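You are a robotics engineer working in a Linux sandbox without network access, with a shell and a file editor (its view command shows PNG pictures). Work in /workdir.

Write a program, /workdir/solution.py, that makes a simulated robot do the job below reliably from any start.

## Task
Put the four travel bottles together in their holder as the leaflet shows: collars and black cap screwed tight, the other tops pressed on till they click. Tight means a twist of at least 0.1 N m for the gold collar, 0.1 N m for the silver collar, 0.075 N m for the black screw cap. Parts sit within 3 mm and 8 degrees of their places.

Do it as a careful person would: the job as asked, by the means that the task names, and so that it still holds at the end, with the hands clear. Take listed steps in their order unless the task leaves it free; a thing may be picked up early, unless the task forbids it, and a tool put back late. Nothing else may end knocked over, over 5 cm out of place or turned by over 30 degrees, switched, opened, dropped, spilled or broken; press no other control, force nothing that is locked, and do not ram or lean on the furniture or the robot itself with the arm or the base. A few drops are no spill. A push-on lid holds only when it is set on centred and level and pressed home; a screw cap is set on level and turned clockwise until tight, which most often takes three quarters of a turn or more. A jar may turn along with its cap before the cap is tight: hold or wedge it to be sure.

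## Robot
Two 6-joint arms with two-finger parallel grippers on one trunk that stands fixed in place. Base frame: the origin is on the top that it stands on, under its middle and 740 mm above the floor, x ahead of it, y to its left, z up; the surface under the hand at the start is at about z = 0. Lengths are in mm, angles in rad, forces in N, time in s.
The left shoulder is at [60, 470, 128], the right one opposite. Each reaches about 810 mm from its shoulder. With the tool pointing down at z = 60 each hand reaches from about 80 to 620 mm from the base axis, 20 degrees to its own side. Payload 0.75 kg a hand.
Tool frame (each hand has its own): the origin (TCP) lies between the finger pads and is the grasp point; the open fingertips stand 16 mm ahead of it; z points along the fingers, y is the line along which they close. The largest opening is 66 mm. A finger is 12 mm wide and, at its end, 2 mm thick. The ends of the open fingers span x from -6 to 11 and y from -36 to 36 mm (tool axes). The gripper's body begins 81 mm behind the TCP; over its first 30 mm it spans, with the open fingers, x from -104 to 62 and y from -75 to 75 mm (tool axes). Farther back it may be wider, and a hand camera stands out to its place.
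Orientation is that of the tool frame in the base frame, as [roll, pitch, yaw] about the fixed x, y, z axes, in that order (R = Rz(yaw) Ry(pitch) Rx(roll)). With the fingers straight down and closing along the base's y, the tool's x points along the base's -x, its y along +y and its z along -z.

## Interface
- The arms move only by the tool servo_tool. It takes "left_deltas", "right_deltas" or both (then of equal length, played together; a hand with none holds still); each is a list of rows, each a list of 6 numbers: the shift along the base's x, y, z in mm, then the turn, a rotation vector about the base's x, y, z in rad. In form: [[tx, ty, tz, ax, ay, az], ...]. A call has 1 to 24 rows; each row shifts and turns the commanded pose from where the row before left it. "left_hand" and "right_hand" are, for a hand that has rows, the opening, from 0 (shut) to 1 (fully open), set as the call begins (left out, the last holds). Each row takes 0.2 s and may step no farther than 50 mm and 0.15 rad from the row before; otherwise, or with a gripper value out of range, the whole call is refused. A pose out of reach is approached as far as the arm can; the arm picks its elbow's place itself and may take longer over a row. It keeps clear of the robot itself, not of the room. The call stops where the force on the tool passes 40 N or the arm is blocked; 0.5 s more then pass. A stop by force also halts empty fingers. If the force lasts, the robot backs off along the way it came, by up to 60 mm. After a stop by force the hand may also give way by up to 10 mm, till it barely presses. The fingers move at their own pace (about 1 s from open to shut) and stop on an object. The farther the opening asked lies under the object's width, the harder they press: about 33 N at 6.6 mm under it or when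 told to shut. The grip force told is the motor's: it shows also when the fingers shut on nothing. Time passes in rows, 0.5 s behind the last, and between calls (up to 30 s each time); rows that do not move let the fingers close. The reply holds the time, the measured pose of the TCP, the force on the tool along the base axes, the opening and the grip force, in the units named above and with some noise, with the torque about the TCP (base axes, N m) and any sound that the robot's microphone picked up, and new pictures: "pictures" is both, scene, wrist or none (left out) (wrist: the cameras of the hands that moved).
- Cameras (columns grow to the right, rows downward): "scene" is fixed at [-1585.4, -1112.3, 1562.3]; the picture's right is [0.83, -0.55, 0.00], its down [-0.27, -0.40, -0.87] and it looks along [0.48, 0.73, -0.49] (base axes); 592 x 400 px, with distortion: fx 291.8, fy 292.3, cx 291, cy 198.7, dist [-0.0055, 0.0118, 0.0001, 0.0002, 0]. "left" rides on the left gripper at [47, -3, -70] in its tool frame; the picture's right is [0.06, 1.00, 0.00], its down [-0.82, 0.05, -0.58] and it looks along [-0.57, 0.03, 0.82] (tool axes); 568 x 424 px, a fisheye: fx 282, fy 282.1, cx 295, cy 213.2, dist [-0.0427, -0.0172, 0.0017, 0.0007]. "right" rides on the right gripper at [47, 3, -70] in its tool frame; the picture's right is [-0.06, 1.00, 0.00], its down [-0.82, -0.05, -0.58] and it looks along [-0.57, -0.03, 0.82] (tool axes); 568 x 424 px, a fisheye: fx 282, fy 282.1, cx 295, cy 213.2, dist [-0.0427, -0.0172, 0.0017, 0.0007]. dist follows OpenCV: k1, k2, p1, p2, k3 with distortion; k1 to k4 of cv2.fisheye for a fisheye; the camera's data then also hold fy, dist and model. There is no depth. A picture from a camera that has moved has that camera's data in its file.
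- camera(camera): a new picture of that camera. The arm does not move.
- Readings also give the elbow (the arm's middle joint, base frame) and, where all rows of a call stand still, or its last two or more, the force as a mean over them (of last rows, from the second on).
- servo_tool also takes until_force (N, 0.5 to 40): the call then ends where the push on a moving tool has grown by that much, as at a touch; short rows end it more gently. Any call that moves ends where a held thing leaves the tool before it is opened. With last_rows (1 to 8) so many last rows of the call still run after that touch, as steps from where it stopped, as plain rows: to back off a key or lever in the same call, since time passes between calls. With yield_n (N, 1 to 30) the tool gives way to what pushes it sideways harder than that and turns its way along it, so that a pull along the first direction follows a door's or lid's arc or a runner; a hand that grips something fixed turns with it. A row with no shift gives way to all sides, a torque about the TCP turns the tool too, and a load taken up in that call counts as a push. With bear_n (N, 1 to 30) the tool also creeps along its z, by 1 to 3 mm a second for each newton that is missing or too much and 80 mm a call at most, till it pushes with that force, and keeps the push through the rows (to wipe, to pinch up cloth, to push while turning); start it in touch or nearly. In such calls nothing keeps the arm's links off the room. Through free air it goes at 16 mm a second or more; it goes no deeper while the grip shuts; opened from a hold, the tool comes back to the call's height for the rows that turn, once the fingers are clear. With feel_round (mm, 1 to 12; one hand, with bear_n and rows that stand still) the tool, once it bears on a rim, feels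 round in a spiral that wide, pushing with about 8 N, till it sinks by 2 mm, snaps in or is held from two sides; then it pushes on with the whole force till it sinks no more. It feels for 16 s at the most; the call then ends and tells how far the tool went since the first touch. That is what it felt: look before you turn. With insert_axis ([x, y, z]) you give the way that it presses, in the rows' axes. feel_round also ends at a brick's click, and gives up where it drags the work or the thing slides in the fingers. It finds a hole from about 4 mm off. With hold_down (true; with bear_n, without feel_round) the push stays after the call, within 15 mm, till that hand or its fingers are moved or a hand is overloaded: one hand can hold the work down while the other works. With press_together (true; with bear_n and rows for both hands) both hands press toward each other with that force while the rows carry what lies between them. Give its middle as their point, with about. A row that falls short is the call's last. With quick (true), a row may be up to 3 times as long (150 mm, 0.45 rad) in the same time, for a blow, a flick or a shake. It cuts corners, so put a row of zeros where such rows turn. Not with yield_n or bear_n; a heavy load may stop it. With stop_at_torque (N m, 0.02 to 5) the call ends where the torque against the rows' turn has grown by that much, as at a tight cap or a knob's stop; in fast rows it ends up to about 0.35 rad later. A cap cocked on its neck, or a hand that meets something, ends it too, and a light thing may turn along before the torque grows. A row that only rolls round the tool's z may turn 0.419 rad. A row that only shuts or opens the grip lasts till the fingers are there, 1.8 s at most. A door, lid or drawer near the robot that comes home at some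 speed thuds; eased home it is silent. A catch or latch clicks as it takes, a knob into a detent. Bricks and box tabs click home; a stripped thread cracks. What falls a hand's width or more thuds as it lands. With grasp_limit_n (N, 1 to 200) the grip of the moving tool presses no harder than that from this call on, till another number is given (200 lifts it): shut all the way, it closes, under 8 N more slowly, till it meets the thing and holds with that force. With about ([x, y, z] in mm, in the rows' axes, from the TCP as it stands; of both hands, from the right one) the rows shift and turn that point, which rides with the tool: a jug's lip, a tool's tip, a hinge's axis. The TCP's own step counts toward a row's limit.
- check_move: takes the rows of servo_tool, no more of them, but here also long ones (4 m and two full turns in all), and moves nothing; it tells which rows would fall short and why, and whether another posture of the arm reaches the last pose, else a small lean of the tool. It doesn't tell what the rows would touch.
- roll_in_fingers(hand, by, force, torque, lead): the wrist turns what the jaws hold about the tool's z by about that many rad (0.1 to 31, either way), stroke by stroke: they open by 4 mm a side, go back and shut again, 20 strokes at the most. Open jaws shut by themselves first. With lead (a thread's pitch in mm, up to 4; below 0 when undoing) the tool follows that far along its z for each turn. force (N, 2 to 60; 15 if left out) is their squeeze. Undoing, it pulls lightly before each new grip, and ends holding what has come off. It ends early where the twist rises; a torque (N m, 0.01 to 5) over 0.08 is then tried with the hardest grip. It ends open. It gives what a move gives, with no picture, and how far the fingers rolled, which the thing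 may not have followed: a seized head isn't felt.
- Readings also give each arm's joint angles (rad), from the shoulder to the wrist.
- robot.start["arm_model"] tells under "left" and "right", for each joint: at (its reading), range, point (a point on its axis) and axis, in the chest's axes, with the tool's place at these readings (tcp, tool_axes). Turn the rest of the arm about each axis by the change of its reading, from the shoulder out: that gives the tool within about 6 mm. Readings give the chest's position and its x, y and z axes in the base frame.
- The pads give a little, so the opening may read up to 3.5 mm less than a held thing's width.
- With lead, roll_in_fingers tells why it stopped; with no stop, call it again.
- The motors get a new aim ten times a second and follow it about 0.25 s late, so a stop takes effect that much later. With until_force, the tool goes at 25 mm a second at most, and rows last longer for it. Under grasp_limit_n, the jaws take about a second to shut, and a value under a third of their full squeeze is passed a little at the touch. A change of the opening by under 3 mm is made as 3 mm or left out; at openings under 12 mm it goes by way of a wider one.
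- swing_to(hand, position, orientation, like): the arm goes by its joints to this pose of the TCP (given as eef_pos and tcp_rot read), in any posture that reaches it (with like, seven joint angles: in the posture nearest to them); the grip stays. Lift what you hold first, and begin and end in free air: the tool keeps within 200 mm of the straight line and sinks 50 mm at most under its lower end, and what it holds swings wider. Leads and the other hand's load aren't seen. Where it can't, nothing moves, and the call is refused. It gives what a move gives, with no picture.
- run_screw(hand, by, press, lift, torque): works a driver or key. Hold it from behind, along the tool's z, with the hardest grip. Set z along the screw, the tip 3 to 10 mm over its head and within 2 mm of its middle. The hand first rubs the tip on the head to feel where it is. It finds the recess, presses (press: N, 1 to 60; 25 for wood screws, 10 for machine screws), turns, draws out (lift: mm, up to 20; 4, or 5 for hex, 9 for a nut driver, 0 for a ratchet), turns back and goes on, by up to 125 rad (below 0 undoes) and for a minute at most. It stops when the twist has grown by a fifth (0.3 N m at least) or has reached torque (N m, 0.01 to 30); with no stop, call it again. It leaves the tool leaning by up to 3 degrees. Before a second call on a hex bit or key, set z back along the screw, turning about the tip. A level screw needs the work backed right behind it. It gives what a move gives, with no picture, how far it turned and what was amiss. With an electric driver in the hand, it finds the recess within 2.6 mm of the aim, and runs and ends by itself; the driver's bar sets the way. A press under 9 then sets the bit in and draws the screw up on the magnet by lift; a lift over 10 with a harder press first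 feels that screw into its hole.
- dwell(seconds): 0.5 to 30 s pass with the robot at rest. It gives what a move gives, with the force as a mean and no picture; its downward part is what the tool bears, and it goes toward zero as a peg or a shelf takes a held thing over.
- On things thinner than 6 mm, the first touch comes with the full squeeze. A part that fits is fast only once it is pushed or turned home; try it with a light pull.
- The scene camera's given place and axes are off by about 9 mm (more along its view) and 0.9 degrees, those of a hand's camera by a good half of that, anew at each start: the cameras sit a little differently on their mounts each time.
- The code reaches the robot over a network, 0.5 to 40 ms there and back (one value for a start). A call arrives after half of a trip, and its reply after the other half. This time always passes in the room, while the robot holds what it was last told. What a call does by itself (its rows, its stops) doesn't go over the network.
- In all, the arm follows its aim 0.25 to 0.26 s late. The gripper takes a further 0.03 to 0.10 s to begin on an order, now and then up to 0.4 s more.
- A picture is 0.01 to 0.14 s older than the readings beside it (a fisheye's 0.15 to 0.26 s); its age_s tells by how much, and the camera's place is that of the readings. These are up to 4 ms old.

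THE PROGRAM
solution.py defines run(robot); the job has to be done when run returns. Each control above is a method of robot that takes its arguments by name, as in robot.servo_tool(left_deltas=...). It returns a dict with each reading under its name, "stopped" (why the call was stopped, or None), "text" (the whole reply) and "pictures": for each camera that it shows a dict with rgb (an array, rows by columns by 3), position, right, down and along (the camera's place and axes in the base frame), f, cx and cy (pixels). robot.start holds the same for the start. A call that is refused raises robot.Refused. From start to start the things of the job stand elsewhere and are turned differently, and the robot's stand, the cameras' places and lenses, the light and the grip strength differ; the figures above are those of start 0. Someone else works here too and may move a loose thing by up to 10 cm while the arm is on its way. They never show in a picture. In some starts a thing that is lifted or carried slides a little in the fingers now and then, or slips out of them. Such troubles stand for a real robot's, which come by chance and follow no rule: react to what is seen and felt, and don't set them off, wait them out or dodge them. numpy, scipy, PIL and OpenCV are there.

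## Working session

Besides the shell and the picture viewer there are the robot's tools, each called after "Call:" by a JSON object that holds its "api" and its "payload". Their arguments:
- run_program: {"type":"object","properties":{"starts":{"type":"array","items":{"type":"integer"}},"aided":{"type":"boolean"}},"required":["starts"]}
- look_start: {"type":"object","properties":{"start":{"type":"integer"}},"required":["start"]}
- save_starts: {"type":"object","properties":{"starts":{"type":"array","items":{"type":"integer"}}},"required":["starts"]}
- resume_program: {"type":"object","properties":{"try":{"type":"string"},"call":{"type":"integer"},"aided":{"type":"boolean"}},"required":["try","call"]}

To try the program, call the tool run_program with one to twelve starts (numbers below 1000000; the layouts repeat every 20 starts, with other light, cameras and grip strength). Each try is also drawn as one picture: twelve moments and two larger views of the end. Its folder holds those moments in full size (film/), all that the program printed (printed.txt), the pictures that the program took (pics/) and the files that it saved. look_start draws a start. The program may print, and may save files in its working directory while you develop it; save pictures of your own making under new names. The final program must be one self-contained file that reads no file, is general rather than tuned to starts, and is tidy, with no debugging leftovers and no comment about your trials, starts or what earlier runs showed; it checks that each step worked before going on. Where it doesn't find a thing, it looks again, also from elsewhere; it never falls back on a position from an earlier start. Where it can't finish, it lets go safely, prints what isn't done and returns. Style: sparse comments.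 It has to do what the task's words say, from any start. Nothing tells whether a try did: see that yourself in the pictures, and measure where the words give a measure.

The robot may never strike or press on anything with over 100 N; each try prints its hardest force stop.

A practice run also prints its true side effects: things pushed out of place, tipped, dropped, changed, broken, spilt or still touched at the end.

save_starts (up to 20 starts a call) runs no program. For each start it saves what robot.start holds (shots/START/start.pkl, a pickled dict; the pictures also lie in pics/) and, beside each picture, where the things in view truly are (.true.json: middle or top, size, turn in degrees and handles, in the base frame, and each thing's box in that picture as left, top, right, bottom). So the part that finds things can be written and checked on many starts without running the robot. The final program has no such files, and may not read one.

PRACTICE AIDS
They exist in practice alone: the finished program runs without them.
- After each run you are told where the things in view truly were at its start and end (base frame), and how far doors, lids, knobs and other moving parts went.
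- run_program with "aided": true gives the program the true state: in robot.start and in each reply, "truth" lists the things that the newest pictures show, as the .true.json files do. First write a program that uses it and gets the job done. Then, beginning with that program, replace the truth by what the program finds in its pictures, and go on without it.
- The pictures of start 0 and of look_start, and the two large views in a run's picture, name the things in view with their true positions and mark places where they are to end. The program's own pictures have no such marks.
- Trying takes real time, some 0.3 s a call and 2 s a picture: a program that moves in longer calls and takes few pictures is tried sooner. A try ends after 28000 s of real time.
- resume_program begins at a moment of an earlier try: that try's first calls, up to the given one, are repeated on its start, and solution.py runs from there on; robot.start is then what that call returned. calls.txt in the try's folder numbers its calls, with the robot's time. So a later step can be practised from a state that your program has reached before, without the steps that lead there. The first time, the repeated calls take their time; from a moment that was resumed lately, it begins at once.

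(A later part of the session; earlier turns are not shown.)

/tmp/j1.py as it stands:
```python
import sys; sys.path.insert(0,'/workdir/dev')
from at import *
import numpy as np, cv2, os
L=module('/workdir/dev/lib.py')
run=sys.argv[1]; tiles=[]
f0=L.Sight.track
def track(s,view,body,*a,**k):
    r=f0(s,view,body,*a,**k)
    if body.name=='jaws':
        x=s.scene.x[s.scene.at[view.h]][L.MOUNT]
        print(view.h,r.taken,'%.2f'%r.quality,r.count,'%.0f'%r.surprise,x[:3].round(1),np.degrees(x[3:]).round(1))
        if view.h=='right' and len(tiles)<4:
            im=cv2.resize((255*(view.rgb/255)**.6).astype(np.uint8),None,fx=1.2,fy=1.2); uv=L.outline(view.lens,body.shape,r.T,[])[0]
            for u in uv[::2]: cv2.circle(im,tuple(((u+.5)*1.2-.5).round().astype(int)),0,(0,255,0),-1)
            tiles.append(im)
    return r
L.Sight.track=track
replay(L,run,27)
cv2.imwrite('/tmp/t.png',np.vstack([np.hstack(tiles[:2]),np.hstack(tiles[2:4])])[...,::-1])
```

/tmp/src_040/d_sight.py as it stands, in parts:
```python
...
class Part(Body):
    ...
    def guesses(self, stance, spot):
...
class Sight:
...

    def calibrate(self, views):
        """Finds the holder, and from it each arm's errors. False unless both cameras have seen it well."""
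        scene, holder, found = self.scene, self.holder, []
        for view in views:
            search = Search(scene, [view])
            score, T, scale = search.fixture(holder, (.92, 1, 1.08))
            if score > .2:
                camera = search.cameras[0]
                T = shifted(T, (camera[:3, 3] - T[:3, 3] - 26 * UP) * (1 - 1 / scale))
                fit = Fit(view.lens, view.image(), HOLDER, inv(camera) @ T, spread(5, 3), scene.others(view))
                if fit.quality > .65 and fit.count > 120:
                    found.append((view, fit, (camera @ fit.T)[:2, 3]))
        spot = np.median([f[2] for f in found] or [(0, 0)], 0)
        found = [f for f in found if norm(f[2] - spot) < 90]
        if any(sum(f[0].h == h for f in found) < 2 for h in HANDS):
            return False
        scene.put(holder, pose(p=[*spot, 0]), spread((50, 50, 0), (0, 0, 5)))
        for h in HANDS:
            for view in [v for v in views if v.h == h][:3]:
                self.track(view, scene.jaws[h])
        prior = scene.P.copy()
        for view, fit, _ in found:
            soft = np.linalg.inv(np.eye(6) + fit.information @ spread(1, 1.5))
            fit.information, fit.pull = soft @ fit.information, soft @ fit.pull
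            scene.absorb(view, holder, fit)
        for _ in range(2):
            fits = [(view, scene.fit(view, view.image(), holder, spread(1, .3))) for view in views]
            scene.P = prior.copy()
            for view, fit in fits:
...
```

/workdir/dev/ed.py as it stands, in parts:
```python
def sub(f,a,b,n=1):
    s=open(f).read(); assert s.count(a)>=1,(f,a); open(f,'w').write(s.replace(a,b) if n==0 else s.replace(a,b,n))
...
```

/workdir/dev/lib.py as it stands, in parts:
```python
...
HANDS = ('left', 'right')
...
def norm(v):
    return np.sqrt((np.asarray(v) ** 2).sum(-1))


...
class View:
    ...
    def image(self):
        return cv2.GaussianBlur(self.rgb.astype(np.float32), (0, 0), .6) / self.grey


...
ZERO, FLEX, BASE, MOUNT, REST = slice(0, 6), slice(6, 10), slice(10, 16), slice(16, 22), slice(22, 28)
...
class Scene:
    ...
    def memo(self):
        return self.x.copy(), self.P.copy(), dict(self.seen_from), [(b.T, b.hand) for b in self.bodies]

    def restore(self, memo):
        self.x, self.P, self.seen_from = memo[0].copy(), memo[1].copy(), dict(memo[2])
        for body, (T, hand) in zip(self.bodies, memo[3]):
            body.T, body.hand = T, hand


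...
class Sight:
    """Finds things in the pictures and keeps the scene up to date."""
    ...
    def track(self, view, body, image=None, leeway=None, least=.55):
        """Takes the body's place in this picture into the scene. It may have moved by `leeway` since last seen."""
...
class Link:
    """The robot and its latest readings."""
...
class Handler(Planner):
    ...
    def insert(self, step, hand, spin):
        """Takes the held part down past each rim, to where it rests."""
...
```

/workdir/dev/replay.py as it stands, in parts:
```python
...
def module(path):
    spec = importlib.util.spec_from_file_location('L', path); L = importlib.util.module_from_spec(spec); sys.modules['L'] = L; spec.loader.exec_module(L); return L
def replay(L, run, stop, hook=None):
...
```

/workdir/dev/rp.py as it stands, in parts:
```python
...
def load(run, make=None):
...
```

```bash
cd /workdir; sed -n 15,50p src/j_handle.py; sed -n 1,26p src/k_job.py; sed -n 59,100p src/k_job.py; grep -n "class Link" -A30 src/*.py | head -50
cat > /tmp/j3.py <<'E'
import sys; sys.path.insert(0,'/workdir/dev')
from replay import *
import pickle, itertools, time
L=module('/workdir/dev/lib.py')
D=pickle.load(open('/tmp/jawviews.pkl','rb'))
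class Lk:
    def __init__(s,r): s.reply=r
    joints=L.Link.joints; opening=L.Link.opening
for st,rs in sorted(D.items()):
    lk=Lk(rs[0]); s=L.Sight(lk); sc=s.scene
    for h in L.HANDS:
        view=sc.view(h,rs[0]['pictures'][h]); im=view.image(); memo=sc.memo(); res=[]
        t=time.time()
        for off in [(0,0,0)]+list(itertools.product((-5,5),repeat=3))+list(np.r_[np.eye(3),-np.eye(3)]*8):
            sc.restore(memo); sc.x[sc.at[h]][L.MOUNT][:3]=off
            f=s.track(view,sc.jaws[h],im); x=sc.x[sc.at[h]][L.MOUNT]
            res.append((f.quality,x[:3].copy(),np.degrees(x[3:])))
        sc.restore(memo)
        b=max(res,key=lambda r:r[0]); n=sum(np.linalg.norm(r[1]-b[1])<1 for r in res)
        print(st,h[0],'%.2f'%res[0][0],res[0][1].round(1),'| %.2f'%b[0],b[1].round(1),b[2].round(1),n,'%.1fs'%(time.time()-t),'<<<<' if np.linalg.norm(b[1]-res[0][1])>1 else '')
E
python /tmp/j3.py
```

```text
            doubt = spread((.7, .7, .3), (1.2, 1.2, 2))
        elif part.on is self.sight.rack:
            doubt = part.doubt(part.T, (1, 1, 2), (1, 1, 0))
        elif part.on:
            return [spread((.2, .2, 1.5), 0)]
        else:
            doubt = part.doubt(part.T, (2, 2, .2), (0, 0, 5 * (part.square or part.stance == LYING)))
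        return doubt, 9 * doubt

    def observe(self, view, *focus):
        """Updates the scene from the view; tells which of the parts in focus were seen."""
        sight, image, eye = self.sight, view.image(), self.scene.camera(view)[0][:3, 3]
        if view.openings[view.h] > STROKE - .5:
            sight.track(view, self.scene.jaws[view.h], image)
        for body in (sight.holder, sight.rack):
            if body.T is not None and norm(body.T[:3, 3] - eye) < 330:
                sight.track(view, body, image)
        return [any(sight.track(view, part, image, leeway, least).taken
                    for leeway, least in zip(self.leeways(part), (.5, .6))) for part in focus]

    def stack(self, step):
        """The step's bottle and what is on it."""
        return [p for p in self.parts.values() if p.on and (step.bottle or step.name) in (p.name, p.on.name)]

    def watch(self, step, view):
        """Observes the step's part along with what it goes onto; true if the part was seen."""
        part, eye = self.parts[step.name], self.scene.camera(view)[0][:3, 3]
        near = [p for p in self.stack(step) if p is not part and norm(p.middle - eye) < 220]
        return self.observe(view, *near, part)[-1]

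    def jostled(self, step):
        """A touched bottle may have shifted in its pocket."""
        bottle = self.parts[step.bottle or step.name]
        if bottle.on:
            self.sight.loosen(bottle, spread((.6, .6, 0), (0, 0, 1)))

# ---------------------------------------------------------------- the job

class Job(Handler):
    surveys, in_doubt = 0, False

    def check_end(self, part):
        """From afar a part's two ends can look alike: looks closely which is which."""
        headings, slopes, distance = np.arange(-90, 91, 30) * DEG, (35, 20), 140
        if part.stance == LYING:
            mouth = (part.shape.edges[:, 13] == RIM).any()
            headings = (np.array([0, 180, 20, -20, 160, 200]) + 90 * (not mouth)) * DEG + math.atan2(*part.T[1::-1, 2])
            slopes, distance = (50, 35) if mouth else (20, 35, 10), 125
        view = self.look_at(part.middle, headings, distance, slopes) or self.look_at(part.middle, headings, 175, slopes)
        if view:
            self.observe(view)
            self.sight.tell_ends(view, part)
            if not self.observe(view, part)[0]:
                raise Lost(part)
            part.sure = True

    def glance(self, point, headings, distance):
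        view = self.look_at(point, np.array(headings) * DEG, distance, (20, 35))
        if view:
            self.observe(view)
        return [view] if view else []

            self.sight.find(part, search, part.stances if disturbed else [] if part.name in HANGS else [part.usual], .7)
        for part in lost:
            if part.T is None:
                self.seek(part, views)

    def take_stock(self):
        """Finds the fixtures and all the parts."""
        sight, views = self.sight, []
        for change in (0, 3, 2):
            views += self.survey(NEAR, change)
            if (sight.holder.T is not None or sight.calibrate(views)) and sight.find_rack(views):
                break
        if sight.holder.T is None:
            raise Trouble('the holder is not to be seen')
        self.room.background = [(BACKGROUND, pose(p=sight.holder.T[:3, 3]))]
        sight.find_leaflet(views)
        for view in self.survey(OUTER):
            self.observe(view)
            views.append(view)
        if sight.rack.T is None and not sight.find_rack(views):
            raise Trouble('the rack is not to be seen')
        if sight.leaflet.T is None:
            sight.find_leaflet(views)
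        self.locate(views, False)

    def take_stock_again(self):
        """A part that fell may have knocked others, or two may have been mixed up."""
        views = self.survey_anew()
        for view in views:
            self.observe(view)
        for part in self.loose_parts():
            if not self.sight.is_there(part, views):
                part.lose(part.T)
        self.locate(views, True)

    def loose_parts(self):
        return [part for part in self.parts.values() if part.T is not None and not part.on and not part.hand]

    def fetch(self, step):
        """Picks the part up; if it is hemmed in, a neighbour instead."""
        part = self.parts[step.name]
        if part.ends_in_doubt:
src/e_arm.py:22:class Link:
src/e_arm.py-23-    """The robot and its latest readings."""
src/e_arm.py-24-
src/e_arm.py-25-    def __init__(self, robot):
src/e_arm.py-26-        self.robot, self.reply, self.heard = robot, robot.start, ''
src/e_arm.py-27-
src/e_arm.py-28-    def call(self, control, **arguments):
src/e_arm.py-29-        try:
src/e_arm.py-30-            self.reply = getattr(self.robot, control)(**arguments)
src/e_arm.py-31-        except self.robot.Refused as refusal:
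src/e_arm.py-32-            raise Blocked(str(refusal))
src/e_arm.py-33-        self.heard += ' '.join(line for line in self.reply['text'].splitlines() if line.startswith('heard'))
src/e_arm.py-34-        return self.reply
src/e_arm.py-35-
src/e_arm.py-36-    def joints(self, h):
src/e_arm.py-37-        return np.delete(np.array(self.reply[h + '_joint angles'], float), 2)
src/e_arm.py-38-
src/e_arm.py-39-    def opening(self, h):
src/e_arm.py-40-        return self.reply[h + '_opening']
src/e_arm.py-41-
src/e_arm.py-42-
src/e_arm.py-43-def paced(length, top):
src/e_arm.py-44-    """Shares of the way after each row: a brisk start and a gentle arrival, so that no joint overshoots."""
src/e_arm.py-45-    start, end = (.3, .6), (.04, .12, .25, .45, .7)
src/e_arm.py-46-    for n in range(1, 999):
src/e_arm.py-47-        steps = np.full(n, top)
src/e_arm.py-48-        steps[:2] = np.minimum(steps[:2], start[:n])
src/e_arm.py-49-        steps[::-1][:5] = np.minimum(steps[::-1][:5], end[:n])
src/e_arm.py-50-        if steps.sum() >= length:
src/e_arm.py-51-            break
src/e_arm.py-52-    return np.cumsum(steps) / steps.sum()
41 l 0.96 [-10.7   2.1   7.3] | 0.96 [-10.7   2.1   7.3] [-0.3 -0.2 -0.1] 8 0.4s 
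41 r 0.95 [ 1.9 -4.6 -5. ] | 0.95 [ 2.  -4.7 -5.1] [ 0.1 -0.4  0.2] 12 0.3s 
49 l 0.97 [ 4.2 -2.4  0.1] | 0.97 [ 4.2 -2.4  0.2] [ 0.1  0.1 -0.1] 14 0.3s 
49 r 0.95 [ 4.2 -0.1 -6.9] | 0.96 [ 4.2 -0.1 -6.9] [ 0.3 -0.3 -0.3] 15 0.3s 
51 l 0.96 [ 2.4 -2.3  0.4] | 0.96 [ 2.4 -2.4  0.4] [-0.8  0.1  0.3] 15 0.3s 
51 r 0.94 [ 4.9 -1.8  2.8] | 0.94 [ 4.9 -1.8  2.8] [ 0.1  0.9 -0.1] 13 0.3s 
59 l 0.95 [ 3.7  1.9 -1.1] | 0.95 [ 3.7  1.9 -1.1] [-0.2  0.5 -0.5] 14 0.4s 
59 r 0.96 [-12.2  -0.9  11.8] | 0.96 [-12.2  -0.9  11.8] [ 0.7 -0.3 -0.1] 6 0.4s 
220 l 0.96 [ 1.8 -0.6 -0.8] | 0.96 [ 1.8 -0.5 -0.8] [-0.3  0.1  0.2] 15 0.3s 
220 r 0.96 [-0.2 -0.8 -3.6] | 0.96 [-0.2 -0.8 -3.5] [ 0.4 -0.2  0.4] 15 0.3s 
221 l 0.96 [ 1.3 -0.6 -3.2] | 0.96 [ 1.3 -0.7 -3.2] [-0.2  0.3 -0.4] 15 0.3s 
221 r 0.97 [-0.6  0.1 -1.8] | 0.97 [-0.6  0.1 -1.8] [0.3 0.4 0.2] 15 0.3s 
222 l 0.95 [-0.4  2.1  4.2] | 0.96 [-0.4  2.2  4.3] [-0.3 -0.1  0.1] 15 0.3s 
222 r 0.96 [-3.9 -4.7  6.7] | 0.97 [-3.9 -4.7  6.7] [ 0.1 -0.3 -0.4] 12 0.3s 
224 l 0.95 [-6.1 -0.   4.5] | 0.95 [-6.1 -0.   4.5] [-0.8  0.  -0.1] 13 0.4s 
224 r 0.94 [-2.4 -4.8  5.3] | 0.94 [-2.4 -4.8  5.3] [-0.8 -0.3 -0.2] 14 0.3s 
225 l 0.95 [-3.3 -1.1 -1.4] | 0.95 [-3.3 -1.1 -1.4] [-0.4 -0.8 -0.1] 14 0.3s 
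225 r 0.97 [-3.7  4.2  4.2] | 0.97 [-3.7  4.3  4.2] [ 0.3 -0.1 -0.1] 13 0.3s 
228 l 0.94 [ 3.4  1.7 -2.6] | 0.94 [ 3.4  1.7 -2.5] [-0.2  0.2  0.2] 15 0.3s 
228 r 0.95 [  5.1  -0.4 -12.5] | 0.95 [  5.1  -0.4 -12.5] [0.  0.4 0.5] 13 0.3s 
229 l 0.95 [ 4.   0.2 -4.1] | 0.96 [ 4.   0.2 -4.1] [-0.1 -0.3 -0.9] 15 0.3s 
229 r 0.97 [-1.5 -0.7  8.9] | 0.97 [-1.5 -0.7  8.9] [-0.3 -0.3  0.5] 15 0.3s 
231 l 0.96 [-5.7  1.4  4.8] | 0.96 [-5.7  1.4  4.8] [ 0.7  0.2 -0.5] 15 0.3s 
231 r 0.96 [ 3.   0.6 -6.3] | 0.96 [ 3.   0.6 -6.3] [ 0.1  0.6 -0.5] 15 0.4s 
233 l 0.96 [ 1.7  4.2 -1.6] | 0.96 [ 1.7  4.2 -1.6] [-0.2  0.3 -0.5] 12 0.3s 
233 r 0.95 [ 0.8 -1.1  0.8] | 0.95 [ 0.7 -1.1  0.8] [-0.2  0.1  0.3] 15 0.3s 
234 l 0.96 [-2.5  5.4 -5. ] | 0.97 [-2.5  5.5 -5. ] [ 0.3  0.5 -0.2] 13 0.3s 
234 r 0.94 [ 4.7 -1.7 -5.6] | 0.95 [ 4.7 -1.7 -5.6] [0.  0.2 0. ] 14 0.3s 
235 l 0.95 [-1.9 -3.6  2. ] | 0.95 [-1.9 -3.6  2.1] [0.2 0.2 0.1] 15 0.3s 
235 r 0.96 [-4.1 -6.1  3.1] | 0.96 [-4.  -6.1  3.1] [-0.3  0.1  0.3] 13 0.3s 
237 l 0.96 [ 4.4  1.8 -1.4] | 0.96 [ 4.4  1.8 -1.4] [-0.1  0.7 -0.2] 12 0.3s 
237 r 0.94 [-4.1 -0.8 12.1] | 0.94 [-4.1 -0.8 12.1] [-0.  -0.4  0.3] 12 0.3s 
240 l 0.95 [ 4.2  3.1 -8.1] | 0.95 [ 4.2  3.1 -8.1] [-0.4  0.2 -0.4] 11 0.3s 
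240 r 0.95 [-3.2  1.3  4.2] | 0.95 [-3.2  1.2  4.1] [-0.1  0.2 -0.4] 15 0.3s 
243 l 0.97 [ 4.2  1.1 -7.3] | 0.97 [ 4.2  1.1 -7.3] [-0.3  0.5 -0.1] 15 0.3s 
243 r 0.93 [ 7.   4.7 -6.9] | 0.93 [ 7.1  4.7 -7. ] [-0.3 -0.1 -0.2] 14 0.3s 
246 l 0.92 [ 1.6 -0.5 -2.7] | 0.93 [ 1.6 -0.4 -2.7] [ 0.2 -0.1  0.4] 15 0.3s 
246 r 0.96 [-1.5  5.3 -1.2] | 0.96 [-1.5  5.3 -1.2] [-0.1  0.7  0.1] 13 0.3s 
247 l 0.97 [-5.1 -3.2  3.9] | 0.97 [-5.1 -3.2  3.9] [-0.3 -0.5  0.2] 13 0.3s 
247 r 0.97 [ 5.4  1.1 -8.4] | 0.97 [ 5.3  1.1 -8.4] [0.2 0.1 0.1] 15 0.3s 
248 l 0.96 [ 3.4 -2.4 -6.6] | 0.96 [ 3.3 -2.5 -6.5] [-0.2  0.1 -0.2] 15 0.3s 
248 r 0.97 [-4.4  2.8  8.7] | 0.97 [-4.4  2.8  8.7] [ 0.1 -0.6  0.3] 12 0.3s 
250 l 0.94 [-1.2 -0.5  0.6] | 0.94 [-1.2 -0.5  0.6] [-0.6 -0.2 -0.1] 15 0.3s 
250 r 0.95 [ 1.4 -3.6  4.1] | 0.95 [ 1.4 -3.6  4.1] [ 0.3 -0.2 -0. ] 15 0.3s 
252 l 0.95 [ 3.1  0.3 -5. ] | 0.95 [ 3.1  0.4 -5. ] [-0.1 -0.1 -0.1] 15 0.3s 
252 r 0.96 [-3.5  1.1  0.2] | 0.96 [-3.6  1.   0.2] [-0.1  0.   0.4] 15 0.3s 
254 l 0.95 [-1.6  0.6  4.2] | 0.96 [-1.6  0.7  4.2] [-0.3 -0.3  0.1] 15 0.3s 
254 r 0.97 [ 2.8 -2.3  2.5] | 0.97 [ 2.8 -2.3  2.5] [0.4 0.6 0.2] 14 0.3s 
256 l 0.97 [ 1.1  0.4 -0.8] | 0.97 [ 1.1  0.4 -0.8] [ 0.  -0.   0.4] 15 0.3s 
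256 r 0.97 [-6.7 -0.7  9. ] | 0.97 [-6.7 -0.7  8.9] [-0.   0.2  0.1] 13 0.3s 
258 l 0.93 [-6.1 -0.8 10.1] | 0.93 [-6.1 -0.8 10.1] [-0.2 -0.7 -0.2] 14 0.3s 
258 r 0.96 [-0.2 -0.7 -2.9] | 0.96 [-0.2 -0.7 -2.9] [-0.3  0.2  0.2] 15 0.3s 
259 l 0.96 [-1.2 -0.4  3.5] | 0.96 [-1.2 -0.5  3.5] [-0.1  0.3 -0.1] 15 0.3s 
259 r 0.96 [ 4.3  1.1 -0.9] | 0.96 [ 4.3  1.1 -0.9] [-0.2 -0.1  0.1] 15 0.3s 
260 l 0.95 [-4.5  0.9  1.3] | 0.96 [-4.5  0.9  1.3] [-0.6 -0.2 -0.1] 14 0.3s 
260 r 0.96 [ 5.5 -1.2 -0.3] | 0.96 [ 5.4 -1.2 -0.3] [-0.   0.4  0.6] 12 0.3s 
261 l 0.93 [-1.9 -4.1  1.5] | 0.93 [-1.9 -4.1  1.5] [-0.6 -0.4  0.2] 15 0.3s 
261 r 0.95 [-1.9 -0.5  1.8] | 0.95 [-1.9 -0.5  1.8] [ 0.3  0.6 -0.4] 15 0.4s 
262 l 0.96 [-3.   0.   3.1] | 0.96 [-3.  -0.   3.1] [-0.7  0.3 -0.2] 15 0.3s 
262 r 0.96 [-0.5 -2.4  5. ] | 0.96 [-0.5 -2.3  5. ] [-0.3  0.5 -0. ] 15 0.3s 
263 l 0.96 [-0.7  0.5  3.8] | 0.96 [-0.7  0.5  3.8] [ 0.1 -0.5 -0.2] 15 0.3s 
263 r 0.92 [ 0.6 -2.7  6.2] | 0.93 [ 0.5 -2.7  6.2] [0.  0.1 0.4] 14 0.3s 
264 l 0.93 [ 0.9 -2.4  1.6] | 0.93 [ 0.9 -2.4  1.6] [-0.4 -0.8 -0.3] 15 0.3s 
264 r 0.95 [ -0.    2.3 -11.1] | 0.95 [ -0.    2.3 -11.1] [0.1 0.1 0.1] 14 0.3s 
265 l 0.97 [2.8 0.3 3.6] | 0.97 [2.8 0.3 3.6] [-0.3  0.5 -0. ] 15 0.3s 
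265 r 0.96 [-0.4  1.6  7.8] | 0.96 [-0.4  1.6  7.8] [-0.4  0.3 -0.1] 14 0.3s 
266 l 0.91 [ 1.2 -0.9  5.9] | 0.91 [ 1.2 -0.9  5.9] [ 0.5 -0.1  0.4] 15 0.3s 
266 r 0.96 [-4.5  0.4 -0.6] | 0.96 [-4.5  0.4 -0.6] [0.1 0.4 0.1] 15 0.3s 
267 l 0.95 [ 2.6 -1.  -5.8] | 0.96 [ 2.6 -1.  -5.7] [-0.3  0.3  0.1] 15 0.3s 
267 r 0.94 [ 4.2 -6.2 -2. ] | 0.94 [ 4.2 -6.2 -2. ] [-0.   0.2  0.4] 11 0.3s 
268 l 0.95 [ 2.4  0.6 10.2] | 0.95 [ 2.4  0.6 10.2] [-0.6  0.2  0.3] 12 0.3s 
268 r 0.94 [ 7.3  4.1 -0.6] | 0.94 [ 7.3  4.1 -0.6] [ 0.2 -0.1 -0.2] 11 0.3s 
269 l 0.95 [3.7 5.4 5.1] | 0.95 [3.7 5.4 5.1] [-0.2 -0.2 -0.6] 10 0.3s 
269 r 0.95 [-4.3 -3.8  1.5] | 0.95 [-4.3 -3.8  1.5] [ 0.4 -0.3 -0.2] 13 0.3s 
270 l 0.94 [-2.6 -0.1  6.3] | 0.95 [-2.6 -0.1  6.3] [ 0.2  0.3 -0.2] 15 0.3s 
270 r 0.97 [-3.6  4.8  4.2] | 0.97 [-3.5  4.8  4.2] [0.1 0.2 0.2] 13 0.3s 
271 l 0.97 [-5.3 -4.1 -3. ] | 0.97 [-5.2 -4.2 -3. ] [-0.4 -0.3 -0.2] 12 0.3s 
271 r 0.96 [  7.   -1.  -10.1] | 0.96 [  7.   -1.  -10.1] [ 0.1  0.5 -0.3] 12 0.3s 
272 l 0.94 [  2.   -3.6 -12.5] | 0.94 [  2.   -3.6 -12.5] [ 0.2  0.1 -0.6] 12 0.3s 
272 r 0.95 [ 4.5  6.5 -3.9] | 0.95 [ 4.5  6.5 -3.9] [-0.2  0.3  0.6] 13 0.3s 
273 l 0.97 [-5.7  2.9  3.4] | 0.97 [-5.7  2.9  3.4] [-0.2 -0.   0. ] 15 0.3s 
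273 r 0.96 [-7.3  4.1 -0.9] | 0.96 [-7.3  4.1 -0.9] [-0.2  0.1  0.3] 10 0.4s 
274 l 0.96 [-2.8  2.2 -1.7] | 0.96 [-2.8  2.2 -1.7] [-0.2 -0.4  0.4] 15 0.4s 
274 r 0.97 [-1.7 -8.4  0.8] | 0.97 [-1.7 -8.4  0.9] [-0.   0.2  0.5] 9 0.3s 
275 l 0.96 [2.4 4.1 2.7] | 0.96 [2.4 4.1 2.7] [-0.1 -0.7 -0.3] 14 0.3s 
275 r 0.95 [-7.7  3.4  3.1] | 0.95 [-7.7  3.5  3.1] [ 0.1 -0.5 -0.1] 10 0.3s 
276 l 0.95 [-6.3  5.7 -0.5] | 0.95 [-6.3  5.7 -0.5] [ 0.1  0.2 -0. ] 11 0.3s 
276 r 0.96 [-4.5 -2.4  4.3] | 0.96 [-4.5 -2.4  4.4] [ 0.2 -0.4 -0. ] 15 0.3s 
277 l 0.93 [ 2.8  0.8 -9. ] | 0.93 [ 2.8  0.8 -9. ] [-0.1  0.8 -0.1] 15 0.3s 
277 r 0.94 [ 2.3 -1.8  8.5] | 0.94 [ 2.3 -1.8  8.5] [ 0.1  0.1 -0.1] 14 0.3s 
278 l 0.88 [ 0.5 -8.9 -9.5] | 0.88 [ 0.5 -9.  -9.4] [-0.3 -0.1  0.2] 10 0.3s 
278 r 0.94 [-2.4  3.4 10.6] | 0.94 [-2.4  3.4 10.6] [ 0.5 -0.3  0.3] 13 0.3s 
279 l 0.95 [-0.6 -0.7  5.4] | 0.95 [-0.7 -0.6  5.4] [0.2 0.3 0.2] 15 0.3s 
279 r 0.91 [ 5.7 -0.3 -5.6] | 0.91 [ 5.6 -0.2 -5.6] [ 0.3  0.1 -0. ] 14 0.3s 
281 l 0.95 [1.9 1.3 2. ] | 0.95 [1.9 1.3 2. ] [-0.1  0.3  0. ] 15 0.3s 
281 r 0.96 [-8.7 -0.6  4. ] | 0.96 [-8.7 -0.6  4. ] [ 0.   0.4 -0. ] 11 0.3s 
282 l 0.95 [-6.6 -1.8  1.6] | 0.95 [-6.6 -1.8  1.6] [ 0.1 -0.6  0.3] 11 0.3s 
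282 r 0.96 [ 0.1 -5.7 10.6] | 0.97 [ 0.1 -5.7 10.6] [ 0.2  0.2 -0.1] 11 0.3s 
283 l 0.96 [ 1.8 -4.  -5.8] | 0.96 [ 1.7 -4.  -5.8] [ 0.  -0.2  0. ] 13 0.3s 
283 r 0.96 [ 6.  -1.8 -2.6] | 0.96 [ 6.  -1.8 -2.6] [0.  0.2 0.1] 13 0.3s 
284 l 0.92 [-0.1  2.3 -0.7] | 0.92 [-0.1  2.3 -0.7] [ 0.6 -0.6 -0.4] 15 0.3s 
284 r 0.94 [-0.6  0.2  6.5] | 0.94 [-0.6  0.2  6.5] [ 0.2 -0.2 -0.2] 15 0.3s 
285 l 0.96 [-3.   2.1 -2.1] | 0.96 [-3.   2.1 -2.1] [ 0.1 -0.5 -0.4] 13 0.3s 
285 r 0.79 [-0.1 -4.3  0.6] | 0.95 [ 2.8 -9.6 -8.3] [ 0.2 -0.5  0.2] 8 0.3s <<<<
286 l 0.94 [-0.7 -4.8 -0.2] | 0.94 [-0.8 -4.8 -0.2] [-0.1  0.  -0.2] 15 0.3s 
286 r 0.96 [ 2.7 -1.8  1.1] | 0.96 [ 2.7 -1.8  1.1] [-0.2 -0.1  0.1] 15 0.3s 
287 l 0.96 [ 7.6 -1.6 -6.9] | 0.96 [ 7.6 -1.6 -6.9] [0.4 0.4 0.5] 12 0.4s 
287 r 0.98 [0.8 6.  9.7] | 0.98 [0.8 6.  9.7] [-0.1 -0.4  0.3] 13 0.3s 
288 l 0.95 [-3.   2.8 -1.3] | 0.96 [-3.   2.8 -1.3] [ 0.  -0.1  0. ] 15 0.3s 
288 r 0.97 [-5.6 -7.2  7.9] | 0.98 [-5.6 -7.2  7.9] [-0.8  0.5  0.1] 10 0.3s 
289 l 0.96 [-1.6  3.9 -2.9] | 0.96 [-1.6  3.8 -2.9] [-0.4 -0.1  0.3] 15 0.3s 
289 r 0.96 [-0.4  2.2  0.7] | 0.96 [-0.4  2.3  0.7] [-0.3  0.   0. ] 15 0.3s 
```

```bash
cd /workdir; python - <<'E'
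import sys; sys.path.insert(0,'dev')
from ed import *
sub('src/d_sight.py','''        for h in HANDS:
            for view in [v for v in views if v.h == h][:3]:
                self.track(view, scene.jaws[h])
''','''        for h in HANDS:
            self.find_mount(h, [view for view in views if view.h == h][:3])
''')
sub('src/d_sight.py','''    def calibrate(self, views):
''','''    def find_mount(self, h, views):
        """Finds how the camera sits on the hand from the fingers in its pictures, starting from many guesses."""
        scene, memo, images, ranked = self.scene, self.scene.memo(), [view.image() for view in views], []
        for offset in itertools.product((0, -7, 7), repeat=3):
            scene.restore(memo)
            scene.x[scene.at[h]][MOUNT][:3] = offset
            quality = sum(self.track(view, scene.jaws[h], image).quality for view, image in zip(views, images))
            ranked.append((quality, scene.memo()))
        scene.restore(max(ranked, key=lambda r: r[0])[1])

    def calibrate(self, views):
''')
E
cat dev/ed.py; grep -n "find_mount" src/d_sight.py; python build.py dev/m_job.py; sed -i 's/        print(view.h,r.taken/        if s.scene.bodies[1].T is not None: print(view.h,r.taken/; s/if view.h==.right. and len(tiles)<4/if view.h=="right" and s.scene.bodies[1].T is not None and len(tiles)<4/' /tmp/j1.py; time python /tmp/j1.py 040_start285
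```

```text
def sub(f,a,b,n=1):
    s=open(f).read(); assert s.count(a)>=1,(f,a); open(f,'w').write(s.replace(a,b) if n==0 else s.replace(a,b,n))
def cut(f,a,b,new):
    s=open(f).read(); i=s.index(a); j=s.index(b,i) if b else len(s); open(f,'w').write(s[:i]+new+s[j:])
117:    def find_mount(self, h, views):
145:            self.find_mount(h, [view for view in views if view.h == h][:3])
right True 0.94 187 0 [ 2.9 -9.6 -8.3] [ 0.2 -0.4  0.2]
right True 0.96 187 0 [ 2.9 -9.6 -8.3] [ 0.2 -0.5  0.2]
right True 0.95 187 0 [ 2.9 -9.6 -8.3] [ 0.2 -0.5  0.2]
right True 0.95 187 0 [ 2.9 -9.6 -8.3] [ 0.2 -0.4  0.2]
right True 0.81 187 0 [ 2.9 -9.6 -8.3] [ 0.2 -0.5  0.2]
right True 0.83 187 0 [ 2.9 -9.6 -8.3] [ 0.2 -0.5  0.2]
left True 0.90 187 0 [-3.   2.1 -2.2] [ 0.1 -0.5 -0.4]
left True 0.94 187 0 [-3.   2.1 -2.2] [ 0.1 -0.5 -0.4]
left True 0.97 187 0 [-3.   2.1 -2.2] [ 0.1 -0.5 -0.4]
left True 0.94 187 0 [-3.   2.1 -2.2] [ 0.1 -0.5 -0.4]
left True 0.81 187 0 [-3.   2.1 -2.2] [ 0.1 -0.5 -0.4]
left True 0.79 187 0 [-3.   2.1 -2.2] [ 0.1 -0.5 -0.4]
diverged at 27
real	0m15.967s
user	0m20.113s
sys	0m0.579s
```

View /tmp/t.png

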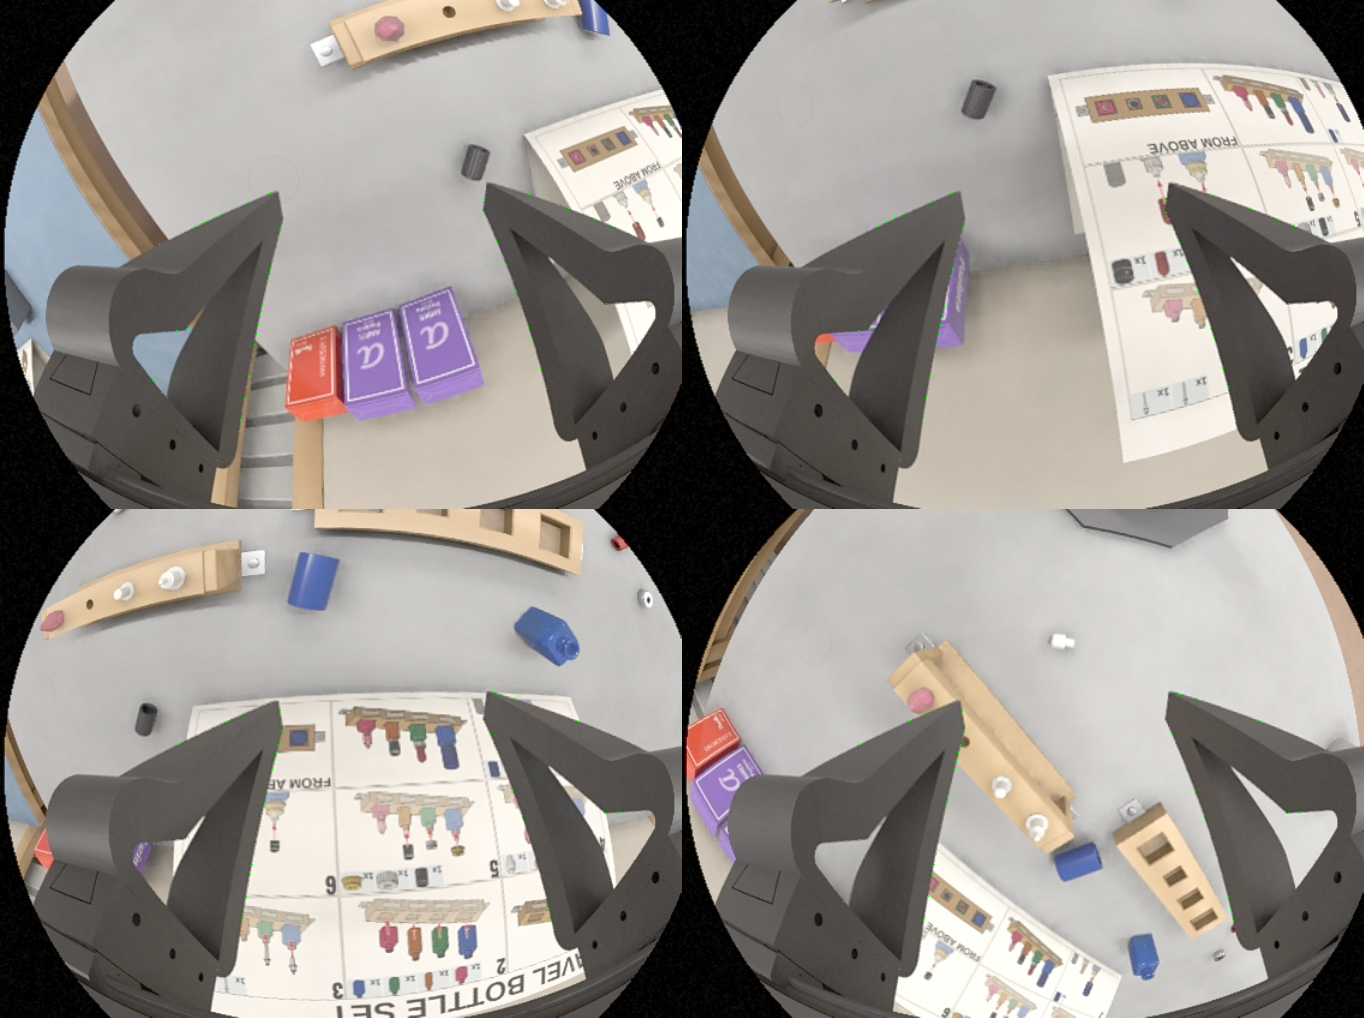

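```bash
cd /workdir; rm -rf /tmp/src_041; cp -r src /tmp/src_041; cd /tmp/w/start260 && python -c "
import sys; sys.path.insert(0,'/workdir/dev')
from replay import *; replay(module('/workdir/solution.py'),'038_start260',30)"; tail -3 out.txt | cut -c1-200; df -h /workdir | tail -1
```

```text
[26 76s] stock [288. -74.] True 95 93 90 94 92 72 94 92 91 94 87 89 92 89
[26 76s] spray bottle take left 15 [423 -9 z-0 tilt0] (425 -16 z0 yaw166 tilt0)
diverged at 27
/dev/vda        252G   13G   69G  16% /
```

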